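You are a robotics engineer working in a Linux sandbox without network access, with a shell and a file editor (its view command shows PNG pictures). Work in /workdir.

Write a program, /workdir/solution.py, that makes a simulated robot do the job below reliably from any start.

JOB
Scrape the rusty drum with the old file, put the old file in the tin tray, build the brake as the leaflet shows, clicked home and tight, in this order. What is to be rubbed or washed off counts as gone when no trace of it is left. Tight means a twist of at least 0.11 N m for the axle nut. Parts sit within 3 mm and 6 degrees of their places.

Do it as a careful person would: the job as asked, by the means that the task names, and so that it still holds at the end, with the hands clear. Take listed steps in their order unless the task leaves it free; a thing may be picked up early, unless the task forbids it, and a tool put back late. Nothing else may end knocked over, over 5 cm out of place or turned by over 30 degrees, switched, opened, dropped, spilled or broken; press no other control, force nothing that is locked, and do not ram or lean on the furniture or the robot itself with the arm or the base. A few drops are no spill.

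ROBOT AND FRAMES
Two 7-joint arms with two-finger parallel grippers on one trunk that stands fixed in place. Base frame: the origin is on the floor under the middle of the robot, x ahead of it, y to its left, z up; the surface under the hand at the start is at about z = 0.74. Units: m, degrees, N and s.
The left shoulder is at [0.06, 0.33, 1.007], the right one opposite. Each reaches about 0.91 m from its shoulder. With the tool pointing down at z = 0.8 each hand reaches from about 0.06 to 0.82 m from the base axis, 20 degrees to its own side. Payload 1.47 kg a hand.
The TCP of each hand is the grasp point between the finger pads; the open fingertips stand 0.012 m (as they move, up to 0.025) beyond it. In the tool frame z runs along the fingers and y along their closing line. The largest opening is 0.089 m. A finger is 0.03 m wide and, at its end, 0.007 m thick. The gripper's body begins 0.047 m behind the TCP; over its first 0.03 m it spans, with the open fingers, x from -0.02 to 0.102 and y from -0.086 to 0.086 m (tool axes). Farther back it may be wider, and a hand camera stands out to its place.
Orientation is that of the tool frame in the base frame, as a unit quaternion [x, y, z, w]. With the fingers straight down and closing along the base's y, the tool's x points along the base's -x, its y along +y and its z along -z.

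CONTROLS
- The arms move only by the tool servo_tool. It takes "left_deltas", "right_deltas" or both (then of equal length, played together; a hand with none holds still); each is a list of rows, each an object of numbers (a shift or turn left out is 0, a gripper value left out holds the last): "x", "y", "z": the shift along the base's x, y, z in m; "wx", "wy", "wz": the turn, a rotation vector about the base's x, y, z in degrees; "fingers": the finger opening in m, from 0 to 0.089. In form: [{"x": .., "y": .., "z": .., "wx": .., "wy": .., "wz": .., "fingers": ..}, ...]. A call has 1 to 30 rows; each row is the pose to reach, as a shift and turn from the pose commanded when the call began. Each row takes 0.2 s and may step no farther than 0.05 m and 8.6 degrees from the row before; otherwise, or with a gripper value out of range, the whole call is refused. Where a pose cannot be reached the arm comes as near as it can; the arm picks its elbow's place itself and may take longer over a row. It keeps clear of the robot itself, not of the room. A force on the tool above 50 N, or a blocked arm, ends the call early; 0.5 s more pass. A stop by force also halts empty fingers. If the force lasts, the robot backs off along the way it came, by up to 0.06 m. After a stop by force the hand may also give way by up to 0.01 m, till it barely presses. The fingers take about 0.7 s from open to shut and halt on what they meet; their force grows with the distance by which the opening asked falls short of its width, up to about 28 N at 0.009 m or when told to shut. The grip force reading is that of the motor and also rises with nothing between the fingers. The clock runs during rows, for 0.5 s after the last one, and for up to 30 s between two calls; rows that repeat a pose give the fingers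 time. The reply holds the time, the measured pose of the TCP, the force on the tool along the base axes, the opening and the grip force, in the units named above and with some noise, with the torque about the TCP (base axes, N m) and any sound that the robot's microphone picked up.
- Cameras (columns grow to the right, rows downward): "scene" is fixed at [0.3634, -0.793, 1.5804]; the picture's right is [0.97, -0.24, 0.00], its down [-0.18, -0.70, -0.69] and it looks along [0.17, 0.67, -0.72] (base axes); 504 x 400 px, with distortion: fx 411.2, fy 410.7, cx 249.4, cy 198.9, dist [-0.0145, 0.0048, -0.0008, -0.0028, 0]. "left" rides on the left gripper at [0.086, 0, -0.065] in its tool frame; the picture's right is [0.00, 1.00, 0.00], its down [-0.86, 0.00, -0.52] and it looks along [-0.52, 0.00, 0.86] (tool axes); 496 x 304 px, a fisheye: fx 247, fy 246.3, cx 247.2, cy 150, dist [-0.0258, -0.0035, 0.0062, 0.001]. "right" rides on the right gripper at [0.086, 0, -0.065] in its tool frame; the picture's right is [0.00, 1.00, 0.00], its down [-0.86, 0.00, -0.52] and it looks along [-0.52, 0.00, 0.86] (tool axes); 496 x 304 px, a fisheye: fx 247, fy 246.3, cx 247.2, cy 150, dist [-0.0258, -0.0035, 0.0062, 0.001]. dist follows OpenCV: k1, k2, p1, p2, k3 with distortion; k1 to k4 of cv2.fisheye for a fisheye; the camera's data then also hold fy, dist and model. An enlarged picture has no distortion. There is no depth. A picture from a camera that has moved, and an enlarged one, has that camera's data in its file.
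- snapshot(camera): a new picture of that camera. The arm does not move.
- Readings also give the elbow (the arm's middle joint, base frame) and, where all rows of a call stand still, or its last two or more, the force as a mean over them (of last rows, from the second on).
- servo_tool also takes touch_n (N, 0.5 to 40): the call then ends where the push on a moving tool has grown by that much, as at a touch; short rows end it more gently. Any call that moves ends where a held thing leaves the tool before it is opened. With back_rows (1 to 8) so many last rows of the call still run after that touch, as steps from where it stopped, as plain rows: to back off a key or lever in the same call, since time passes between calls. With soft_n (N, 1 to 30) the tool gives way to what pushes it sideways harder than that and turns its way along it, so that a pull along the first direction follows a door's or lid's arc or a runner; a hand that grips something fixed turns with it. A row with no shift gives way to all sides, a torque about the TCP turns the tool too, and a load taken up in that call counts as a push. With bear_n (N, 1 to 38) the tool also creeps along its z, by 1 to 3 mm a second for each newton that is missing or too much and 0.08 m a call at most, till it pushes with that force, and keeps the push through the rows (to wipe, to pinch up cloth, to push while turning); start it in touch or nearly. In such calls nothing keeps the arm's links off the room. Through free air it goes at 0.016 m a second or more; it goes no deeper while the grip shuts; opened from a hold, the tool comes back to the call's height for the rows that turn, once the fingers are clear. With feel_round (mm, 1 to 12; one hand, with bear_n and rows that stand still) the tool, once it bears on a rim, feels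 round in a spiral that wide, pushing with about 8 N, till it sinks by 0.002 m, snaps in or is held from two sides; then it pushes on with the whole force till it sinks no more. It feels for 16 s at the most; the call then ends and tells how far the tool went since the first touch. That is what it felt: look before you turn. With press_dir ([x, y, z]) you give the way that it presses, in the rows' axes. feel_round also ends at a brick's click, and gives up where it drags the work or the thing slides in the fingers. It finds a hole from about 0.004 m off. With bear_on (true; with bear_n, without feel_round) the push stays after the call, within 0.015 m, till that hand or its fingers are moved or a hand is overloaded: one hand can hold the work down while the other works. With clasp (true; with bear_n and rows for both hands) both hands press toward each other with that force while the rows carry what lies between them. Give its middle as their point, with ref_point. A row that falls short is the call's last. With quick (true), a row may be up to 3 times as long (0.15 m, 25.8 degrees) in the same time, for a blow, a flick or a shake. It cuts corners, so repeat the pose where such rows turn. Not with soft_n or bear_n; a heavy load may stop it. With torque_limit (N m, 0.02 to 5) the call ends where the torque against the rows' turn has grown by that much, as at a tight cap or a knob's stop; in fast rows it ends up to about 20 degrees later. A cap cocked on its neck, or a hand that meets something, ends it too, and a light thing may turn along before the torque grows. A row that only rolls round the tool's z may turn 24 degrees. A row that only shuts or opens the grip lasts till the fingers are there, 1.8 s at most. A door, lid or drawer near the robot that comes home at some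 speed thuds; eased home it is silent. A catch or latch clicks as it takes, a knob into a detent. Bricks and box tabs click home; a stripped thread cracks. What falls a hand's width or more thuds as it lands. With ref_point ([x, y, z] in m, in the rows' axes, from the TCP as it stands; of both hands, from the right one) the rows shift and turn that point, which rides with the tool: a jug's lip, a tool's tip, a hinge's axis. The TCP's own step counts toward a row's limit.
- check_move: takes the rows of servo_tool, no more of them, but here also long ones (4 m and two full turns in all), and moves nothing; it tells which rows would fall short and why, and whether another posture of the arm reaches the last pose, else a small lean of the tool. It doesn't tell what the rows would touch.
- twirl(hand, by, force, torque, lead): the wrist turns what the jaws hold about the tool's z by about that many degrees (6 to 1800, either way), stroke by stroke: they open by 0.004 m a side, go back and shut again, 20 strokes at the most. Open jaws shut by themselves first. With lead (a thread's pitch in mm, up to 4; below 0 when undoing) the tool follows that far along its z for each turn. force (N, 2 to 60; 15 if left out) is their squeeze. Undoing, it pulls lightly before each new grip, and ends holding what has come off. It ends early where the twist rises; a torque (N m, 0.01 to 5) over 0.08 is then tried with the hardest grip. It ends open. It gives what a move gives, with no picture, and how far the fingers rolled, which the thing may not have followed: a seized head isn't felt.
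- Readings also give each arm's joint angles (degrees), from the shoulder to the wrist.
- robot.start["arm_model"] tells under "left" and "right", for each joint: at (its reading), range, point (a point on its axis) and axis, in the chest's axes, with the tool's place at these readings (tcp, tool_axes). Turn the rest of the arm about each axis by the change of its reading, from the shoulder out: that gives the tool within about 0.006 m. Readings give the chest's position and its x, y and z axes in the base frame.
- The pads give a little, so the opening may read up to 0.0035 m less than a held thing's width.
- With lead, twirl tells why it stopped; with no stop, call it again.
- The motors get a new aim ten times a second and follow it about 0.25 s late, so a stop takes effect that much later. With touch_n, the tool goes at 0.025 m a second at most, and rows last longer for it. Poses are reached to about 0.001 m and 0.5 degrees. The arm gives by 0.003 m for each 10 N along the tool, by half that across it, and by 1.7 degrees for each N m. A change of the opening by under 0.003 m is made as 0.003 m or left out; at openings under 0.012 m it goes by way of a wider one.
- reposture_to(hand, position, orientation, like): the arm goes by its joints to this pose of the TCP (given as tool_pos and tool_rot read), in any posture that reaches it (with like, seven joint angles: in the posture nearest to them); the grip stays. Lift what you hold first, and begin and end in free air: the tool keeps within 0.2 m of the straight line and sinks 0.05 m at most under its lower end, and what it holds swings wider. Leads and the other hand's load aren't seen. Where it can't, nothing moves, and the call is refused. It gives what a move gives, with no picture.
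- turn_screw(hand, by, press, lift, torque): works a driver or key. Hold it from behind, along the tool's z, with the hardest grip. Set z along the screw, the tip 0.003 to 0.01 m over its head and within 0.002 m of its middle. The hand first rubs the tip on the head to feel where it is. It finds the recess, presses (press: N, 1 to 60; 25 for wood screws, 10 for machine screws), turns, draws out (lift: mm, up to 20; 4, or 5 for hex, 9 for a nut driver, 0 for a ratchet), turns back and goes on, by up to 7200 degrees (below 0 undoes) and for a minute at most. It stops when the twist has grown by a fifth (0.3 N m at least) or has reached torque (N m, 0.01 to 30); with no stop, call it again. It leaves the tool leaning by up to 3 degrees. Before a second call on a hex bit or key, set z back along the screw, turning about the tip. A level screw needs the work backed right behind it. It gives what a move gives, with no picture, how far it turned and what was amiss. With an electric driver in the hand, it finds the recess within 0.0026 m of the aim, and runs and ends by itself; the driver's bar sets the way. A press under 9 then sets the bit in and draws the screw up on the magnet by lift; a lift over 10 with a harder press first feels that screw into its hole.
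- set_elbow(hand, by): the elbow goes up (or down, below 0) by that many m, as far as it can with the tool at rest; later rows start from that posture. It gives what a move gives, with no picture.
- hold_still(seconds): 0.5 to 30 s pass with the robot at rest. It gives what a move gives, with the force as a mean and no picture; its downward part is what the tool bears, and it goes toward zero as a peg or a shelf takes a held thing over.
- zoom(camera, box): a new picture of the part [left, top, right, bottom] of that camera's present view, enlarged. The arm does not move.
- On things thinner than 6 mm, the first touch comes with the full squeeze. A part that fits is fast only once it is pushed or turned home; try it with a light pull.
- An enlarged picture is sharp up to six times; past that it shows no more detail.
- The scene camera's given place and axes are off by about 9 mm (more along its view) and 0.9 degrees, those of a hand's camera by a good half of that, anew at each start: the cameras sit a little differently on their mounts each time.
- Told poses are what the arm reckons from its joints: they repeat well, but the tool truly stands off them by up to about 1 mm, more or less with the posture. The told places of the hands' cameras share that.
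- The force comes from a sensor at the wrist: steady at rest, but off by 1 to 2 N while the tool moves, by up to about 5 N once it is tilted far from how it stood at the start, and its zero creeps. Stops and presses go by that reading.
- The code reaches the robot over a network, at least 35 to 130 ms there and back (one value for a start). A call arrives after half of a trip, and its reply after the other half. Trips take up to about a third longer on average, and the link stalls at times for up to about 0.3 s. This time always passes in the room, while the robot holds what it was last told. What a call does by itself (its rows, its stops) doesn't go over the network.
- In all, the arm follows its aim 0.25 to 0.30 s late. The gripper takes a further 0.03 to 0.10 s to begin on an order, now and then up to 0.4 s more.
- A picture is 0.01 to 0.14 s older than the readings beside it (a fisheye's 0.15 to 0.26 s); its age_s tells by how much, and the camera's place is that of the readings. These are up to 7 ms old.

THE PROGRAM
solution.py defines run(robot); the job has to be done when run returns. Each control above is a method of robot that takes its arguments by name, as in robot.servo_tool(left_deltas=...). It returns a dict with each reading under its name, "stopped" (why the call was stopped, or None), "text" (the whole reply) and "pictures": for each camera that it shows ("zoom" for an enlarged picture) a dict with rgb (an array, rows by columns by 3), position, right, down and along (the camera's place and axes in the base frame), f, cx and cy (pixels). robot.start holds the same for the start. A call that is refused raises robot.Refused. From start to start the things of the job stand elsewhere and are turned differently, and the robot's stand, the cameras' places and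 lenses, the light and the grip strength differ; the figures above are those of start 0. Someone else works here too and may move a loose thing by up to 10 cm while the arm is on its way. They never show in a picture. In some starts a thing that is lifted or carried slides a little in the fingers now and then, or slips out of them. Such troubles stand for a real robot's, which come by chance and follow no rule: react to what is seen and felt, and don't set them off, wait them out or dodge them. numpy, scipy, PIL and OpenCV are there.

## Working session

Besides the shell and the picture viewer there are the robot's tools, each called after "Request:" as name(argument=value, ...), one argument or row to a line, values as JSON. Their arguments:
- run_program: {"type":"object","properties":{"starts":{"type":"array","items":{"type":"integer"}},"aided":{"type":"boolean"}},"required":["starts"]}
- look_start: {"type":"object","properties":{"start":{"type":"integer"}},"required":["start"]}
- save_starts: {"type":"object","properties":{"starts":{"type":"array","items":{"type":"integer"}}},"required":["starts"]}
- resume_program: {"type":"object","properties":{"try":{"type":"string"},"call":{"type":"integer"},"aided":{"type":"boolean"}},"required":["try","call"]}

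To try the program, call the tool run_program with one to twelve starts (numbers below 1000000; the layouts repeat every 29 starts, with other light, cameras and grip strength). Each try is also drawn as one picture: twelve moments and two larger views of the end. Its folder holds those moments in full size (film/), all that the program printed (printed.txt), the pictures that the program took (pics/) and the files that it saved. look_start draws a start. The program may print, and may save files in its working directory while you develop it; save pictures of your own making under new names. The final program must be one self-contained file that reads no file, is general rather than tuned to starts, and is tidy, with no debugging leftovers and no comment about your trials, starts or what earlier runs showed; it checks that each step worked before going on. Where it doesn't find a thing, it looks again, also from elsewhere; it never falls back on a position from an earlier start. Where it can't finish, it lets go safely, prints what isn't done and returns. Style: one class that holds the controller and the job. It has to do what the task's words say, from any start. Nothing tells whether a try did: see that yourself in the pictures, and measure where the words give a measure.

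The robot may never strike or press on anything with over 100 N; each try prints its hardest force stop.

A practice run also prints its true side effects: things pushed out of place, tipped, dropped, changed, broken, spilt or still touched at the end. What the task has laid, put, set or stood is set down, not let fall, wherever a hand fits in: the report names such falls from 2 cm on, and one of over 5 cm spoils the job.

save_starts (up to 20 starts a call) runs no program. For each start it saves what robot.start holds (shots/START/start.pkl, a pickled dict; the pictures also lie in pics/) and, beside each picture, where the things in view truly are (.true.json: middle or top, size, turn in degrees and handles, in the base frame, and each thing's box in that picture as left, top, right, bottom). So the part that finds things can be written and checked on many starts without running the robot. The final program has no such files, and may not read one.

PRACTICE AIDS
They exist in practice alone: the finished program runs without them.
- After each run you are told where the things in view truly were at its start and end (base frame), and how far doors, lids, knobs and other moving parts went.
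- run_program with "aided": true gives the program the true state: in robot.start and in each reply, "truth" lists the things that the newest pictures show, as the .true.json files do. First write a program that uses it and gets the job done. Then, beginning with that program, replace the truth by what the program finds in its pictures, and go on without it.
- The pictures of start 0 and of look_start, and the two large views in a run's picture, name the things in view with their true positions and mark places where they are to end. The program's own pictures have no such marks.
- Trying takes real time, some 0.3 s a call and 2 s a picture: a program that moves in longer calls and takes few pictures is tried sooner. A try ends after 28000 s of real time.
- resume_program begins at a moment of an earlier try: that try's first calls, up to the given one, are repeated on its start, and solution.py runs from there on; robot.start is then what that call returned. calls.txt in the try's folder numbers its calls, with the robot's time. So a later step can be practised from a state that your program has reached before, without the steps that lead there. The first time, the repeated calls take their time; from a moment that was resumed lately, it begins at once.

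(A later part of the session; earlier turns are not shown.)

```bash
cd /workdir && cat src/50_robot.py src/55_survey.py
```

```text
class Trouble(Exception):
    """A step did not work."""


class Surprise(Trouble):
    """Things are not as they were thought to be."""


class BrakeJob:
    """Controller for both arms, and the job."""

    def __init__(self, robot):
        self.robot, self.state = robot, robot.start
        chest = frame(self.state["chest axes"][2], self.state["chest axes"][0],
                      1000 * np.array(self.state["chest position"]))
        self.arm = {hand: make_arm(robot.start["arm_model"][hand], chest) for hand in ("left", "right")}
        self.lens = {hand: robot.start["pictures"][hand] for hand in self.arm}
        self.mount = dict.fromkeys(self.arm, MOUNT)
        self.load = dict.fromkeys(self.arm)
        self.shapes = make_shapes()
        self.grasps = cache(lambda kind: make_grasps(kind, self.shapes[kind]))
        self.bias = {hand: np.zeros(3) for hand in self.arm}
        self.aim = {hand: self.tool(hand) for hand in self.arm}
        self.things, self.plate, self.board, self.table = [], None, None, 740.0
        self.clicks, self.rusty, self.perches = 0, list(SECTORS), []

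    # ------------------------------------------------------------ readings

    def tool(self, hand):
        pose = shift(1000 * np.array(self.state[hand + "_tool_pos"]) + self.bias[hand])
        pose[:3, :3] = Rotation.from_quat(self.state[hand + "_tool_rot"]).as_matrix()
        return pose

    def width(self, hand):
        return 1000 * self.state[hand + "_grip_width"]

    def force(self, hand):
        return np.array(self.state[hand + "_contact_force"])

    def joints(self, hand):
        return np.array(self.state[hand + "_joint angles"])

    def call(self, control, **arguments):
        """Runs a control that gives readings; tells why it stopped, if it did."""
        self.state = getattr(self.robot, control)(**arguments)
        stopped, sounds = self.state["stopped"], self.state["text"].partition("heard:")[2].partition("\n")[0]
        self.clicks += "snap" in sounds or "click" in sounds
        if stopped and "left the tool" in stopped:
            raise Surprise("a thing slipped out of the fingers")
        return stopped

    def rest(self, seconds=0.5):
        self.call("hold_still", seconds=seconds)

    # ------------------------------------------------------------ moving

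    def follow(self, paths, opening=None, **options):
        """Plays a list of poses for each hand in paths, going on from the poses last aimed at."""
        length = max(map(len, paths.values()))
        for first in range(0, length, 30):
            rows = {}
            for hand, path in paths.items():
                aim, rows[hand + "_deltas"] = self.aim[hand], []
                for pose in path[first:first + 30]:
                    row = dict(zip(("x", "y", "z", "wx", "wy", "wz"),
                                   np.r_[(pose - aim)[:3, 3] / 1000, twist(aim, pose)].tolist()))
                    rows[hand + "_deltas"].append(row if opening is None else dict(row, fingers=opening / 1000))
                    self.aim[hand] = pose
            stopped = self.call("servo_tool", **rows, **options)
            if stopped or "bear_n" in options:
                self.aim.update({hand: self.tool(hand) for hand in paths})
            if stopped:
                return stopped
        return None

    def move(self, hand, goal, step=45, opening=None, **options):
        """Straight move of a free hand, measured from where it truly stands."""
        self.aim[hand] = self.tool(hand)
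        return self.follow({hand: between(self.aim[hand], goal, step) + [goal]}, opening, **options)

    def align(self, hand, goal, step=30):
        """Straight move that is repeated till the hand stands exactly."""
        for _ in range(3):
            if self.move(hand, goal, step, **({"touch_n": 12} if step < 10 else {})):
                raise Surprise("the hand met something on its way")
            if norm((self.tool(hand) - goal)[:3, 3]) < 0.3 and norm(twist(self.tool(hand), goal)) < 0.3:
                return

    def rise(self, hand, height, step=20):
        return self.follow({hand: between(self.aim[hand], lifted(self.aim[hand], height), step)})

    def fingers(self, hand, opening):
        return self.follow({hand: [self.aim[hand]]}, opening)

    def sink(self, hand):
        """The way to aim so as to push straight down: it leans toward the shoulder, since the arm gives away from it."""
        return unit(0.23 * unit((self.arm[hand]["shoulder"] - self.tool(hand)[:3, 3]) * [1, 1, 0]) - Z)

    def press(self, hand, force, seconds=1.6, upright=False, **options):
        """Pushes down with this force; what has far to sink is pushed upright."""
        return self.follow({hand: [self.aim[hand]] * round(seconds / 0.2)}, bear_n=force,
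                           press_dir=(-Z if upright else self.sink(hand)).tolist(), **options)

    def unload(self, hand, free):
        """Gives way till the hand feels what it felt in free air."""
        for _ in range(3):
            if norm(push := self.force(hand) - free) < 2:
                return
            self.follow({hand: [shift(push * [0.12, 0.12, 0] - 0.33 * push[2] * self.sink(hand)) @ self.aim[hand]] * 3})

    def ground(self, points):
        """Height of the table, or of the parts board, under each point."""
        height = np.full(points.shape[:-1], self.table)
        if self.board is not None:
            height[(np.abs(apply(inv(self.board), points)[..., :2]) < BOARD[:2] / 2).all(-1)] += BOARD[2]
        return height

    def obstacles(self, *but):
        """Surface points of all that is known to stand about."""
        for hand, thing in self.load.items():
            if thing is not None:
                thing["pose"] = self.tool(hand) @ thing["held"]
        return np.vstack([apply(thing["pose"], self.shapes[thing["kind"]]["skin"]) for thing in self.things
                          if not any(thing is other for other in but)])

    def surroundings(self, hand):
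        """All that this hand and its load have to keep clear of."""
        other = OTHER[hand]
        return np.vstack([self.obstacles(self.load[hand]), apply(self.tool(other), hand_frame(round(self.width(other))))])

    def room(self, tool, boxes, points, limit=16, grace=0):
        """Free distance round boxes that ride with the tool."""
        corners = apply(tool, corners_of(boxes))
        points = points[points[:, 2] > corners[:, 2].min() - limit]
        return min((corners[:, 2] - self.ground(corners)).min() + grace,
                   box_distance(boxes, apply(inv(tool), points), limit))

    def above(self, tool, boxes):
        """Height of the boxes' lowest corner over the table."""
        return apply(tool, corners_of(boxes))[:, 2].min() - self.table

    def burden(self, hand):
        """The hand's load as boxes."""
        thing = self.load[hand]
        if thing is None:
            return np.zeros((0, 2, 3))
        skin = apply(thing["held"], self.shapes[thing["kind"]]["skin"])
        slices = np.array_split(skin[np.argsort(skin[:, np.ptp(skin, axis=0).argmax()])], 6)
        return np.array([[piece.min(0), piece.max(0)] for piece in slices])

    def bulk(self, hand):
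        """The hand and its load as boxes."""
        return np.concatenate([hand_boxes(round(self.width(hand))), self.burden(hand)])

    def easiest(self, hand, paths, costs, boxes, points, margin=1.2):
        """Those of the paths (rows of tool poses) that are free and in reach, as (cost, index), the easiest first."""
        arm, paths = self.arm[hand], np.array(paths)
        costs = costs + strain(arm, paths).max(1)
        costs[(np.abs(np.diff(wrist_turn(arm, paths))) > 150).any(1)] = np.inf
        for i in np.argsort(costs)[:np.isfinite(costs).sum()]:
            if all(self.room(tool, boxes, points, margin + 1) > margin for tool in paths[i]) \
                    and all(posture(arm, tool) is not None for tool in paths[i]):
                yield costs[i], i

    def choose(self, what, *arguments):
        """Index of the easiest path."""
        for _, index in self.easiest(*arguments):
            return index
        raise Trouble("there is no way to " + what)

    def raised(self, hand, pose, level, free):
        """A pose at least this high, with a free way to the given one, and its joint angles."""
        rise, inward = max(level - pose[2, 3], 0), unit((self.arm[hand]["shoulder"] - pose[:3, 3]) * [1, 1, 0])
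        back = pose[:3, 2] * [1, 1, 0] * rise / min(pose[2, 2], -0.5)
        for aside in (0 * X, 25 * inward, back, 50 * inward, 90 * inward, -50 * inward, -100 * inward)[:7 if rise else 1]:
            above = shift(aside + rise * Z) @ pose
            if (joints := posture(self.arm[hand], above, 6)) is not None and free(between(pose, above, 8)):
                return above, joints
        return None, None

    def swing(self, hand, pose, joints):
        """Goes by the joints to a pose, in about this posture."""
        stopped = self.call("reposture_to", hand=hand, position=((pose[:3, 3] - self.bias[hand]) / 1000).tolist(),
                            orientation=Rotation.from_matrix(pose[:3, :3]).as_quat().tolist(), like=joints.tolist())
        self.aim[hand] = self.tool(hand)
        if stopped:
            raise Surprise("the hand was stopped on its way")

    def travel(self, hand, goal, detour=True):
        """Takes the hand to the goal: straight up, by its joints through free air, and straight down."""
        arm, start, boxes, points = self.arm[hand], self.tool(hand), self.bulk(hand), self.surroundings(hand)
        tight = min(self.room(pose, boxes, points) for pose in (start, goal))
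        tight -= max(1, tight / 3)

        def free(poses):
            return all(self.room(pose, boxes, points) > tight for pose in poses)

        def airy(pose):
            return self.room(pose, boxes, points, MARGIN + 1) > MARGIN and self.above(pose, boxes) > HEADROOM - 5

        if norm(twist(start, goal)) < 12 and norm((goal - start)[:2, 3]) < 15 and free(between(start, goal, 8, 3)):
            return self.align(hand, goal, 45)
        for tight, level in grid(np.unique([tight, min(tight, 0.7)])[::-1], self.table + LEVELS):
            up, begin = (start, self.joints(hand)) if start[2, 3] >= level else self.raised(hand, start, level, free)
            down, end = self.raised(hand, goal, level, free)
            if up is None or down is None:
                continue
            steps = np.linspace(begin, end, 3 + int(np.abs(end - begin) @ [4, 4, 2, 3, 2, 2, 1] / 6))
            if not all(airy(forward(arm, joints)[0]) for joints in steps):
                continue
            if up is not start and self.move(hand, up):
                raise Surprise("the hand was stopped as it rose")
            try:
                for joints in halts(arm, begin, end)[:-1]:
                    self.swing(hand, forward(arm, joints)[0], joints)
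                self.swing(hand, down, end)
            except self.robot.Refused:
                start = self.tool(hand)
                continue
            if level > goal[2, 3] and self.move(hand, goal, 30):
                raise Surprise("the hand was stopped as it came down")
            return None
        if not detour:
            raise Trouble("there is no free way for the " + hand + " hand")
        self.park(hand)
        return self.travel(hand, goal, False)

    def park(self, hand):
        side = np.sign(self.arm[hand]["shoulder"][1])
        home = placed(downward(20 * side), self.arm[hand]["shoulder"] + (280, 150 * side, 60))
        if norm((self.tool(hand) - home)[:3, 3]) > 20:
            self.travel(hand, home, False)

    # ------------------------------------------------------------ looking

    def picture(self, hand, centre, radius):
        """An enlarged view, from where the hand stands, of the ball with this centre and radius."""
        self.rest()
        lens, tool = self.lens[hand], self.tool(hand)
        ray = apply(inv(tool @ self.mount[hand]), centre)
        middle = np.radians(angle(ray, Z)) * lens["f"] * unit(ray[:2]) + (lens["cx"], lens["cy"])
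        half = np.clip(lens["f"] * np.arctan(radius / norm(ray)), 30, 140)
        middle = np.clip(middle, half, np.array(lens["rgb"].shape[1::-1]) - half)
        shot = self.robot.zoom(camera=hand, box=np.r_[middle - half, middle + half].tolist())["pictures"]["zoom"]
        return dict(rgb=shot["rgb"], pose=tool @ self.mount[hand], f=shot["f"], c=np.array([shot["cx"], shot["cy"]]),
                    tool=tool, fingers=hand_boxes(round(self.width(hand)))[:8], hand=hand)

    def viewpoints(self, hand, centre, distance, radius, count, apart, clear):
        """Hand poses from which the camera sees a place from sides that lie so many degrees apart.

        The line of sight to a small place stays this clear of higher things.
        """
        arm, points, boxes = self.arm[hand], self.surroundings(hand), self.bulk(hand)
        spot = MOUNT[:3, 3] + distance * turn(-np.clip(55 * radius / distance, 17, 30) * Y)[:3, 2]
        outward = heading(centre - arm["shoulder"])
        tools = np.array([placed(downward(outward + yaw, pitch, roll), centre) @ shift(-spot) for yaw, pitch, roll
                          in grid(np.arange(-135, 136, 45), (-12, 2, 17, 32, 47, 60), (-22, 0, 22))])
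        eyes = unit(tools[:, :3] @ MOUNT[:, 3] - centre)
        cost = 0.5 * strain(arm, tools) + (angle(eyes, Z) / (0.8 * apart)) ** 2
        if radius < 90:
            aside = points[(points[:, 2] > centre[2] + 25) & (norm(points - centre) < distance)] - centre
            gaps = np.array([norm(np.cross(aside, eye)).min(initial=18) for eye in eyes])
            cost += np.where(gaps < clear, np.inf, 2 * (18 - gaps))
        chosen, last = [], self.tool(hand)
        while len(chosen) < count:
            order = cost + np.array([norm(twist(last, tool)) for tool in tools]) / 250
            for i in np.argsort(order)[:np.isfinite(order).sum()]:
                if self.above(tools[i], boxes) > HEADROOM and self.room(tools[i], boxes, points, MARGIN + 4) > MARGIN + 3 \
                        and posture(arm, tools[i]) is not None:
                    break
                cost[i] = np.inf
            else:
                break
            chosen.append(last := tools[i])
            alike = np.maximum(1 - angle(eyes, eyes[i]) / apart, 0)
            cost += np.where(alike > 0.7, np.inf, 12 * alike ** 2)
        return chosen

    def views(self, centre, radius, count=2, apart=48, hand=None):
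        """Views of the ball with this centre and radius, by the given hand or else by the nearer one."""
        hand = hand or min(self.arm, key=lambda side: norm(self.arm[side]["shoulder"] - centre) + 60 * (side == "right"))
        self.park(OTHER[hand])
        if radius > 90 and self.load[hand] is None and self.width(hand) < WIDE - 3:
            self.fingers(hand, WIDE)
        found, distance = [], np.interp(radius, (70, 115, 250), (165, 250, 440))
        distance = max(distance, 2 * self.burden(hand)[..., 2].max(initial=0))
        for farther, clear in (1, 9), (1.3, 9), (1.7, 9), (1, 0), (1.3, 0), (1.6, 0), (2, 0):
            if len(tools := self.viewpoints(hand, centre, farther * distance, radius, count, apart, clear)) == count:
                break
        for tool in tools:
            self.travel(hand, tool)
            found.append(self.picture(hand, centre, radius))
        return found

    def screened(self, views, thing):
        """The views, each knowing which other things may hide this one."""
        centre, radius = self.ball(thing)
        screens = [(self.shapes[other["kind"]], other["pose"]) for other in self.things
                   if other["kind"] != "board" and not any(other is one for one in (thing, *self.load.values()))
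                   and norm(self.ball(other)[0] - centre) < self.ball(other)[1] + radius + 30]
        loads = {hand: self.burden(hand)[:0 if load is thing else None] for hand, load in self.load.items()}
        return [dict(view, screens=screens, fingers=np.concatenate([view["fingers"], loads[view["hand"]]])) for view in views]

    def ball(self, thing):
        """Centre and radius of a ball round the thing."""
        shape = self.shapes[thing["kind"]]
        return apply(thing["pose"], shape["middle"]), shape["size"]

    def glance(self, hand, thing, limits, axes=np.eye(4), span=3, swings=(0, 0, 0)):
        """One look at a thing from where the hand stands: its pose and support, which is None if too little shows.

        It is sought within the span, and within the swings about the axes;
        limits tell how far off it is likely to be along and about these axes.
        """
        shape, pose, (centre, radius) = self.shapes[thing["kind"]], thing["pose"], self.ball(thing)
        (view,) = self.screened([self.picture(hand, centre, min(radius, 100) + 9 + span)], thing)
        shown = showing(shape, pose, view)
        if len(shown) < 20:
            return pose, None
        slack = max(1, span / 9)
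        shifts = grid(*(spaced(-span, span, slack) if limit > 0.45 else [0] for limit in limits[:3])) @ axes[:3, :3].T
        spins = grid(*(np.unique(spaced(-swing, swing, 150 / radius)) for swing in swings)) @ axes[:3, :3].T
        start = search(shape, [turn(spin, axes[:3, 3]) @ pose for spin in spins], shifts, [view], slack, 1, shown)[0]
        axes = placed(axes, centre)
        step = settle(lambda s: [(view, carried(nudged(axes, s) @ inv(axes) @ pose, shown))],
                      np.r_[apply(inv(axes) @ start, shape["middle"]), twist(pose, start) @ axes[:3, :3]], limits,
                      (2, 1.3, 0.9, 0.6, 0.35, 0.2))
        pose = nudged(axes, step) @ inv(axes) @ pose
        return pose, support(view, carried(pose, shown)).mean()
    # ------------------------------------------------------------ finding things

    def all(self, kind):
        return [thing for thing in self.things if thing["kind"] == kind]

    def forget(self, thing):
        self.things = [other for other in self.things if other is not thing]

    def missing(self):
        return [kind for kind, (count, _) in STOCK.items() for _ in range(count - len(self.all(kind)))]

    def on_bench(self, x, y, height=0):
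        """Pose at this place on the table, in the axes of the plate."""
        return self.plate @ shift(x, y, height - 60)

    def find_plate(self):
        """Finds the backing plate, and by it how the cameras truly sit and how the two arms agree."""
        shape, starts = self.shapes["plate"], [pinhole(self.lens[hand], self.tool(hand)) for hand in self.arm]
        places = grid(spaced(-200, 200, 4), spaced(-250, 250, 4), (-20, 0, 20))
        self.plate = search(shape, [shift(600, 0, self.table + 60)], places, starts, 6, 1)[0]
        self.things = [dict(kind="plate", pose=self.plate, fixed=True)]
        sheet = locate(self.shapes["leaflet"], self.on_bench(270, -30), starts, (100, 190), 18)[0]
        self.things.append(dict(kind="leaflet", pose=sheet))
        seen = {}
        for hand in self.arm:
            for count in (4, 6):
                views = self.views(self.plate[:3, 3] + 20 * Z, 115, count, hand=hand)
                self.mount[hand], seen[hand], borne = hand_eye(shape, self.plate, views, MOUNT)
                if borne > 0.7:
                    break
            else:
                raise Trouble("the backing plate was not found")
        self.bias["right"] = (seen["left"] - seen["right"])[:3, 3]
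        self.aim["right"] = self.tool("right")
        self.plate = frame(Z, seen["left"][:3, 0] + seen["right"][:3, 0], seen["left"][:3, 3])
        self.table = sheet[2, 3] = self.plate[2, 3] - 60
        self.things[0]["pose"] = self.plate
        self.things.append(dict(kind="block", pose=self.on_bench(-196, -59), fixed=True))

    def spot(self, kind, pose, views, spans, swing):
        """The pose and support of a big thing near this pose; the drum's turn is told by its studs."""
        if not views:
            return pose, 0
        pose, borne = locate(self.shapes[kind], pose, views, spans, swing)
        if kind != "drum":
            return pose, borne
        turned = [pose @ turn(yaw * Z) for yaw in np.arange(-45, 45, 1.5)]
        pose = search(self.shapes["studs"], turned, np.zeros((1, 3)), views, 1.5, 1)[0]
        pose, shares = fit(self.shapes[kind], pose, views, STANDING)
        return pose, shares.mean()

    def find_big(self, views):
        """Finds the board, the leaflet, the drum and the tray, near their last places if they have any."""
        spot = self.on_bench(50, -320)
        for kind, poses, spans, swing in (("board", [self.on_bench(-20, 385)], (12, 12), 2),
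                                          ("leaflet", [self.on_bench(270, -30)], (100, 190), 18),
                                          ("drum", [spot @ OPEN_UP, spot], (190, 210), 0),
                                          ("tray", [self.on_bench(-160, -320) @ turn(90 * Z)], (130, 170), 45)):
            known = self.all(kind)
            if any(thing.get("fixed") for thing in known):
                continue
            for places, span, spin in ([thing["pose"] for thing in known], (16, 16), min(swing, 3)), (poses, spans, swing):
                pose, borne = max((self.spot(kind, pose, self.facing(views, dict(kind=kind, pose=pose), 0.3)[:6], span, spin)
                                   for pose in places), key=lambda found: found[1], default=(None, 0))
                if borne > 0.52 or kind == "board" and places:
                    self.things = [thing for thing in self.things if thing["kind"] != kind]
                    self.things.append(dict(kind=kind, pose=pose, fixed=kind == "board"))
                    break
        self.board = self.all("board")[0]["pose"]

    def facing(self, views, thing, share):
        """Those views that show at least this share of a thing, nearest first."""
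        skin = self.shapes[thing["kind"]]["skin"]
        points = apply(thing["pose"], skin[::len(skin) // 60 + 1])
        return sorted((view for view in views if in_sight(view, points).mean() > share),
                      key=lambda view: norm(view["pose"][:3, 3] - points.mean(0)))

    def examine(self, thing, span=8, least=0.62):
        """Looks closely at a thing that is thought to lie at about its pose; tells whether it is there."""
        centre, radius = self.ball(thing)
        views = self.screened(self.views(centre, max(42, radius + 14)), thing)
        if len(views) < 2:
            return False
        pose, borne = recognise(thing["kind"], self.shapes[thing["kind"]], centre, views, span, thing["pose"])
        skin = apply(pose, self.shapes[thing["kind"]]["skin"])
        if borne < least or skin[:, 2].min() < self.ground(skin).min() - 2.5 \
                or len(self.facing(views, dict(thing, pose=pose), 0.25)) < 2:
            return False
        thing["pose"] = pose
        return True

    def examine_big(self, kind, radius, swing):
        """Makes sure of where the drum or the tray stands."""
        (thing,) = self.all(kind)
        views = self.screened(self.views(self.ball(thing)[0], radius, 2, 30, "right"), thing)
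        pose, borne = self.spot(kind, thing["pose"], views, (30, 30), swing)
        if borne < 0.45:
            raise Surprise("the " + kind + " is not where it was")
        thing["pose"] = pose
        return thing

    def adopt(self, thing, *limits):
        """Adds a thing to the known ones if it is truly there, and is none of them."""
        if self.examine(thing, *limits) and all(norm(self.ball(thing)[0] - self.ball(other)[0]) > 5 for other in self.things):
            self.things.append(thing)
        return self.things[-1] is thing

    def find_parts(self, views, skipped):
        """Guesses from colours where the missing things lie, and makes sure of each from close by."""
        axes = [np.arange(low, high, CELL) for low, high in BENCH.T]
        spots, size = apply(self.plate, grid(*axes, [0])), tuple(map(len, axes))
        on_plate, points = norm((spots - self.plate[:3, 3])[:, :2]) < 97, self.obstacles(*self.all("board"), *self.all("block"))
        deck, fields = self.plate[2, 3] + 48 * any(drum.get("fixed") for drum in self.all("drum")), {}
        spots[:, 2] = np.where(on_plate, deck, self.ground(spots)) + 5
        for where, level in ((~on_plate, 0), (on_plate, deck + 2)):
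            for look, values in colour_map(spots[where], views, points[points[:, 2] > level]).items():
                fields.setdefault(look, np.zeros(size, np.float32)).ravel()[where] = values

        def cells(thing):
            return (apply(inv(self.plate) @ thing["pose"], self.shapes[thing["kind"]]["skin"])[:, :2] - BENCH[0])[:, ::-1] / CELL

        free = np.ones(size, np.float32)
        for thing in skipped:
            cv2.fillConvexPoly(free, cv2.convexHull(cells(thing).astype(np.int32)), 0)
        for kind in self.missing():
            shape, untried = self.shapes[kind], free.copy()
            for _ in range(4):
                score, cell, pose = best_footprint(kind, shape, fields[STOCK[kind][1]] * untried)
                if score < 0.25:
                    break
                thing = dict(kind=kind, pose=placed(pose, spots[cell]) @ shift(-shape["middle"]))
                thing["pose"] = lifted(thing["pose"], spots[cell, 2] - 5 - self.span(thing)[0])
                untried *= 1 - stamp(cells(thing), size, 2)
                if self.adopt(thing, max(8, shape["radius"] / 5)):
                    free *= 1 - stamp(cells(thing), size, 2)
                    break

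    def survey(self):
        """Looks over the bench, forgets what is no longer in its place and finds what is missing."""
        for aside in ((0, 0), (-40, -90), (40, 90)):
            views = [view for tile in TILES for view in self.views(self.on_bench(*np.add(tile, aside))[:3, 3], 250, 2, 30)]
            self.find_big(views)
            for thing in [thing for thing in self.things if thing["kind"] in STOCK and not thing.get("fixed")
                          and not any(thing is load for load in self.load.values())]:
                near = self.facing(self.screened(views, thing), thing, 0.7)[:3]
                pose, shares = fit(self.shapes[thing["kind"]], thing["pose"], near, (0.5, 0.5, 0.5, 1, 1, 1))
                if near and shares.mean() < 0.55:
                    self.forget(thing)
            unlikely = self.all("tray") + [drum for drum in self.all("drum") if not drum.get("fixed")]
            self.find_parts(views, self.all("leaflet") + unlikely * (not any(aside)))
            for kind, pose in self.perches:
                if kind in self.missing():
                    self.adopt(dict(kind=kind, pose=pose), 13, 0.62 - 0.07 * (aside[0] > 0))
            if not self.missing() and self.all("drum") and self.all("tray"):
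                return
        raise Trouble("not found: " + ", ".join(self.missing() + [kind for kind in ("drum", "tray") if not self.all(kind)]))
```

```bash
cd /workdir && cat src/66_drum.py
```

```text
    # ------------------------------------------------------------ moving the drum
    # It is too heavy for one hand, so it is dragged and tipped over on the table, and only carried with both.

    def clearance(self, drum, centres):
        """How far the drum's rim stays from everything else when it stands at each of these centres."""
        points = self.obstacles(drum)
        return KDTree(points[points[:, 2] < self.table + 80, :2]).query(np.array(centres)[..., :2])[0] - 97.5

    def grab(self, hand, drum, grip, width, back=45):
        """Takes hold of the drum with this grip, on a part of it that is this thick."""
        self.fingers(hand, opened(width, 14))
        self.travel(hand, drawn_back(drum["pose"] @ grip, back))
        pose, borne = self.glance(hand, drum, (1.5, 1.5, 0.5, 0.5, 0.5, 1))
        tool = (pose if borne is not None and borne > 0.5 else drum["pose"]) @ grip
        self.align(hand, drawn_back(tool, back - 10))
        self.reach(hand, tool)
        self.fingers(hand, 0)
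        if abs(self.width(hand) - width) > 3.5:
            self.release(hand, width)
            raise Surprise("the drum is not held")

    def release(self, hand, width, back=55):
        self.fingers(hand, opened(width, 14))
        self.follow({hand: between(self.aim[hand], drawn_back(self.aim[hand], back), 15)})

    def drag_drum(self, goal, slack):
        """Draws the drum by its hub to the goal, a pose on the table, and turns a stud toward the goal's x, within the slack."""
        hand = "right"
        for tries_left in range(5, -1, -1):
            drum = self.examine_big("drum", 115, 0)
            pose, level = drum["pose"], 35.5 if drum["pose"][2, 2] < 0 else 47.5
            way, spin = (goal - pose)[:3, 3] * [1, 1, 0], wrap(heading(goal[:3, 0]) - heading(pose[:3, 0]), 90)
            if norm(way) < 5 and abs(spin) < slack or not tries_left:
                return drum
            bends = [np.zeros(3)] if norm(way) > 2 * abs(spin) else list(max(25, abs(spin)) * compass(np.arange(0, 360, 30)))
            bend = max(bends, key=lambda bend: self.clearance(drum, pose[:3, 3] + way / 2 + bend))
            count = int(max(norm(way) + 2 * norm(bend), 3 * abs(spin)) / 6) + 4
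            moves = np.array([shift((way + 3 * unit(way)) * k + bend * np.sin(np.pi * k)) @ turn(spin * k * Z, pose[:3, 3])
                              for k in np.linspace(0, 1, count)])
            angles = grid(heading(pose[:3, 0]) + np.arange(0, 360, 15), (0, 10, 20))
            tools = [placed(downward(yaw, pitch), np.r_[pose[:2, 3], 0]) @ shift(0, 0, 12 - fingertip(52)) for yaw, pitch in angles]
            tools = [lifted(tool, self.table + level - apply(tool, corners_of(hand_boxes(52)[:1]))[:, 2].min()) for tool in tools]
            fair = [self.room(tool, hand_boxes(66), self.obstacles(), 2) > 1 for tool in tools]
            paths = [[drawn_back(tool, 45), *(moves[[0, count // 2, -1]] @ tool)] for tool in tools]
            tool = tools[self.choose("drag the drum", hand, paths, np.where(fair, angles[:, 1] / 5, np.inf), hand_boxes(66),
                                     self.obstacles(drum))]
            self.grab(hand, drum, inv(pose) @ tool, 52)
            tool, free = self.aim[hand], self.force(hand)
            self.follow({hand: [lifted(tool, 2.5), *(lifted(move @ tool, 5) for move in moves), *[moves[-1] @ tool] * 2]})
            self.unload(hand, free)
            self.release(hand, 52)
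            drum["pose"] = moves[-1] @ pose

    def tipping(self, drum, foot, gaps=(5, 3, 1.5)):
        """The grips on rim, side stud and top stud by which the drum is tipped over from this pose on the table."""
        poses, points = foot @ roll_over(), self.obstacles(drum)
        rims = [inv(OPEN_UP) @ placed(downward(90, pitch), (-93.5, 0, 60 + pitch / 4)) for pitch in (0, 10, 20)]
        rim = rims[self.choose("tip the drum", "right", [poses[:85:21] @ grip for grip in rims], np.arange(3.0),
                               hand_boxes(22), points)]
        out = Y * np.sign(apply(inv(poses[84]), self.arm["left"]["shoulder"])[1])
        outward = heading(apply(poses[84], STUD * out) - self.arm["left"]["shoulder"])
        sides = [stud_grip(out, unit(compass(outward + yaw) - slope * Z) @ poses[84, :3, :3], side)
                 for yaw, slope, side in grid((-10, 0, 10, 20, 30), (0.25, 0.35, 0.5, 0.7), (-1, 1))]
        paths = [[drawn_back(poses[84] @ grip, back) for back in (0, 55)] for grip in sides]
        near = np.vstack([points, apply(poses[84], self.shapes["drum"]["skin"])])
        sides = [(cost, sides[i]) for cost, i in self.easiest("left", paths, 0, hand_boxes(24), near)]
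        tops = [stud_grip(-X, (turn(-yaw * Z) @ turn(-slope * Y))[:3, :3] @ -Z, -1)
                for yaw, slope in grid(np.arange(-24, 25, 6), (48, 42, 36))]
        paths = [[drawn_back(poses[84] @ grip, 45), *(poses[84::24] @ grip), drawn_back(poses[180] @ grip, 20)] for grip in tops]
        tops = [(cost, tops[i]) for cost, i in self.easiest("right", paths, 0, hand_boxes(24), points, 10)]
        for gap in gaps:
            _, side, top = easiest_pair(sides, tops, 55, gap)
            if side is not None:
                return poses, rim, side, top
        raise Trouble("there is no way to lower the drum")

    def stand_drum(self):
        """Draws the drum to where it is near enough to be scraped and has room to be tipped over."""
        (drum,) = self.all("drum")
        feet = [self.on_bench(x, -240) @ turn(yaw * Z) for x, yaw in grid(np.arange(-20, 101, 10), (-90, -82, -98))]
        gaps = [self.clearance(drum, apply(foot, grid(spaced(0, 170, 20), [0], [0]))).min() for foot in feet]
        for i in np.argsort(np.arange(len(feet)) / 10 - np.minimum(gaps, 22)):
            with suppress(Trouble):
                self.tipping(drum, shift(6, -4, 0) @ feet[i], [5])
                break
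        else:
            raise Trouble("there is no room to turn the drum over")
        return self.drag_drum(feet[i], 3)

    def turn_drum(self):
        """Turns the drum studs up: the right hand tips it on edge, the left one steadies it, the right one lowers it."""
        if self.all("drum")[0]["pose"][2, 2] > 0:
            return
        drum = self.stand_drum()
        spin = wrap(heading(drum["pose"][:3, 0]) + 90, 90) - 90
        poses, rim, side, top = self.tipping(drum, shift(drum["pose"][:2, 3], self.table) @ turn(spin * Z))
        drum["pose"] = poses[0]
        self.grab("right", drum, rim, 7.3)
        poses = self.aim["right"] @ inv(poses[0] @ rim) @ poses
        path = [lifted(poses[tilt] @ rim, -np.interp(tilt, (20, 50), (0.5, 2.5))) for tilt in (*range(2, 40, 2), *range(42, 85, 3))]
        self.follow({"right": path})
        drum["pose"] = poses[84]
        try:
            self.grab("left", drum, side, 9.4, 55)
        except Trouble:
            self.follow({"right": path[::-1]})
            self.release("right", 7.3)
            drum["pose"] = poses[0]
            raise
        self.release("right", 7.3)
        self.grab("right", drum, top, 9.4)
        self.release("left", 9.4, 90)
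        off = shift((self.aim["right"] - poses[84] @ top)[:2, 3], 0)
        self.follow({"right": [off @ pose @ top for pose in poses[87::3]] + [lifted(off @ poses[180] @ top, -2)] * 2})
        self.release("right", 9.4)
        drum["pose"] = off @ poses[180]
        self.park("left")
        self.examine_big("drum", 115, 0)

    def carrying(self, drum, start, goal):
        """Grips on opposite studs by which both hands can carry the drum from start to goal, and their cost."""
        poses, options = np.array([start, lifted(start, 175), lifted(goal, 112), goal]), {}
        points = np.vstack([self.obstacles(drum), apply(start, self.shapes["drum"]["skin"])])
        for hand, out in ("left", Y), ("right", -Y):
            grips = np.array([stud_grip(out, turn(yaw * Z)[:3, :3] @ unit(-out * slope - Z), 1)
                              for yaw, slope in grid(np.arange(-60, 61, 15), (0.5, 0.75, 1, 1.3))])
            paths = np.array([[drawn_back(start @ grip, 45), *(poses @ grip), drawn_back(goal @ grip, 45)] for grip in grips])
            lever = norm((drawn_back(paths, 110)[..., :3, 3] - self.arm[hand]["shoulder"])[..., :2]).max(1)
            options[hand] = [(cost, grips[i]) for cost, i in self.easiest(
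                hand, paths, (np.maximum(lever - 650, 0) / 40) ** 2, hand_boxes(24), points)]
        cost, *grips = easiest_pair(options["left"], options["right"], 45, 5)
        return cost, dict(zip(options, grips))

    def carry(self, drum, goal, step=6, **options):
        """Takes the drum, which both hands hold, straight to the goal, slowly enough for a stretched arm to keep up."""
        way, grips = between(drum["pose"], goal, step), {hand: inv(drum["pose"]) @ aim for hand, aim in self.aim.items()}
        self.follow({hand: [pose @ grip for pose in way] for hand, grip in grips.items()}, **options)
        drum["pose"] = placed(goal, np.mean([apply(self.aim[hand], inv(grip)[:3, 3]) for hand, grip in grips.items()], 0))

    def check_carried(self, drum):
        """Looks with both cameras how the drum truly hangs."""
        seen = [self.glance(hand, drum, (3, 3, 4, 2, 2, 2), span=8) for hand in self.arm]
        steps = [np.r_[(pose - drum["pose"])[:3, 3], twist(drum["pose"], pose)] for pose, borne in seen if (borne or 0) > 0.45]
        if steps:
            step = np.mean(steps, 0)
            drum["pose"] = shift(step[:3]) @ turn(step[3:], drum["pose"][:3, 3]) @ drum["pose"]

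    def lower_drum(self, drum, goal):
        """Lowers the carried drum over the spindle, and feels about wherever it comes to rest early."""
        for height in (98, 98, 50):
            self.carry(drum, lifted(goal, height))
            self.check_carried(drum)
        self.carry(drum, lifted(goal, 40))
        offsets, lowest = [], np.inf
        while True:
            self.carry(drum, placed(goal, np.r_[drum["pose"][:2, 3], goal[2, 3] - 4]), 4, touch_n=8)
            short = (drum["pose"] - goal)[2, 3]
            if short < lowest - 2:
                centre, lowest = drum["pose"][:3, 3].copy(), short
                offsets = [radius * compass(way) for radius, way in grid((1.2, 2.4), (0, 180, 90, 270, 45, 225, 135, 315))]
            if short < 3.5 or not offsets:
                return short < 3.5
            self.carry(drum, placed(goal, centre + offsets.pop(0) + 3 * Z))

    def lift_drum(self, drum, start, goal):
        """Carries the drum onto the spindle, or back if it does not go on; tells which."""
        self.carry(drum, lifted(start, 15), 3)
        self.carry(drum, lifted(start, 175))
        self.carry(drum, lifted(goal, 112))
        if self.lower_drum(drum, goal):
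            return True
        for pose in lifted(goal, 112), lifted(start, 175), lifted(start, 20):
            self.carry(drum, pose)
        self.carry(drum, lifted(start, -10), 4, touch_n=8)
        return False

    def mount_drum(self, place):
        """Brings the drum next to the plate, lifts it by two studs and sets it on."""
        self.turn_drum()
        (drum,), goal = self.all("drum"), self.plate @ place
        spots = [self.on_bench(*radius * compass(way)[:2]) for radius, way in grid((212, 225), np.arange(-130, -69, 10))]
        spots = [spot for spot in spots if self.clearance(drum, np.linspace(spot[:3, 3], drum["pose"][:3, 3], 12)).min()
                 > min(8, self.clearance(drum, drum["pose"][:3, 3]) - 1) and self.clearance(drum, spot[:3, 3]) > 8]
        least, spot = min(((self.carrying(drum, spot, goal)[0], spot) for spot in spots), key=lambda option: option[0],
                          default=(np.inf, None))
        for slack in (20, 6):
            if np.isfinite(least):
                drum = self.drag_drum(spot, slack)
            yaw = heading(drum["pose"][:3, 0])
            start = drum["pose"] = drum["pose"] @ turn((wrap(yaw, 90) - yaw) * Z)
            goal = placed(start, goal[:3, 3])
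            cost, grips = self.carrying(drum, start, goal)
            if cost < least + 1.5:
                break
        if not np.isfinite(cost):
            raise Trouble("there is no way to lift the drum")
        self.park("left")
        for hand in ("right", "left"):
            self.grab(hand, drum, grips[hand], 9.4)
        free = {hand: self.force(hand) for hand in grips}
        try:
            seated = self.lift_drum(drum, start, goal)
        except Surprise:
            for hand in grips:
                if self.width(hand) > 5:
                    self.move(hand, placed(self.tool(hand), np.r_[self.tool(hand)[:2, 3], self.table + 70]), touch_n=12)
            raise
        self.carry(drum, lifted(drum["pose"], -3), 1)
        for hand in grips:
            self.unload(hand, free[hand])
        for hand in grips:
            self.release(hand, 9.4)
        drum["pose"] = goal if seated else start
        if not seated:
            raise Surprise("the drum does not go on")
        drum["fixed"] = True
```

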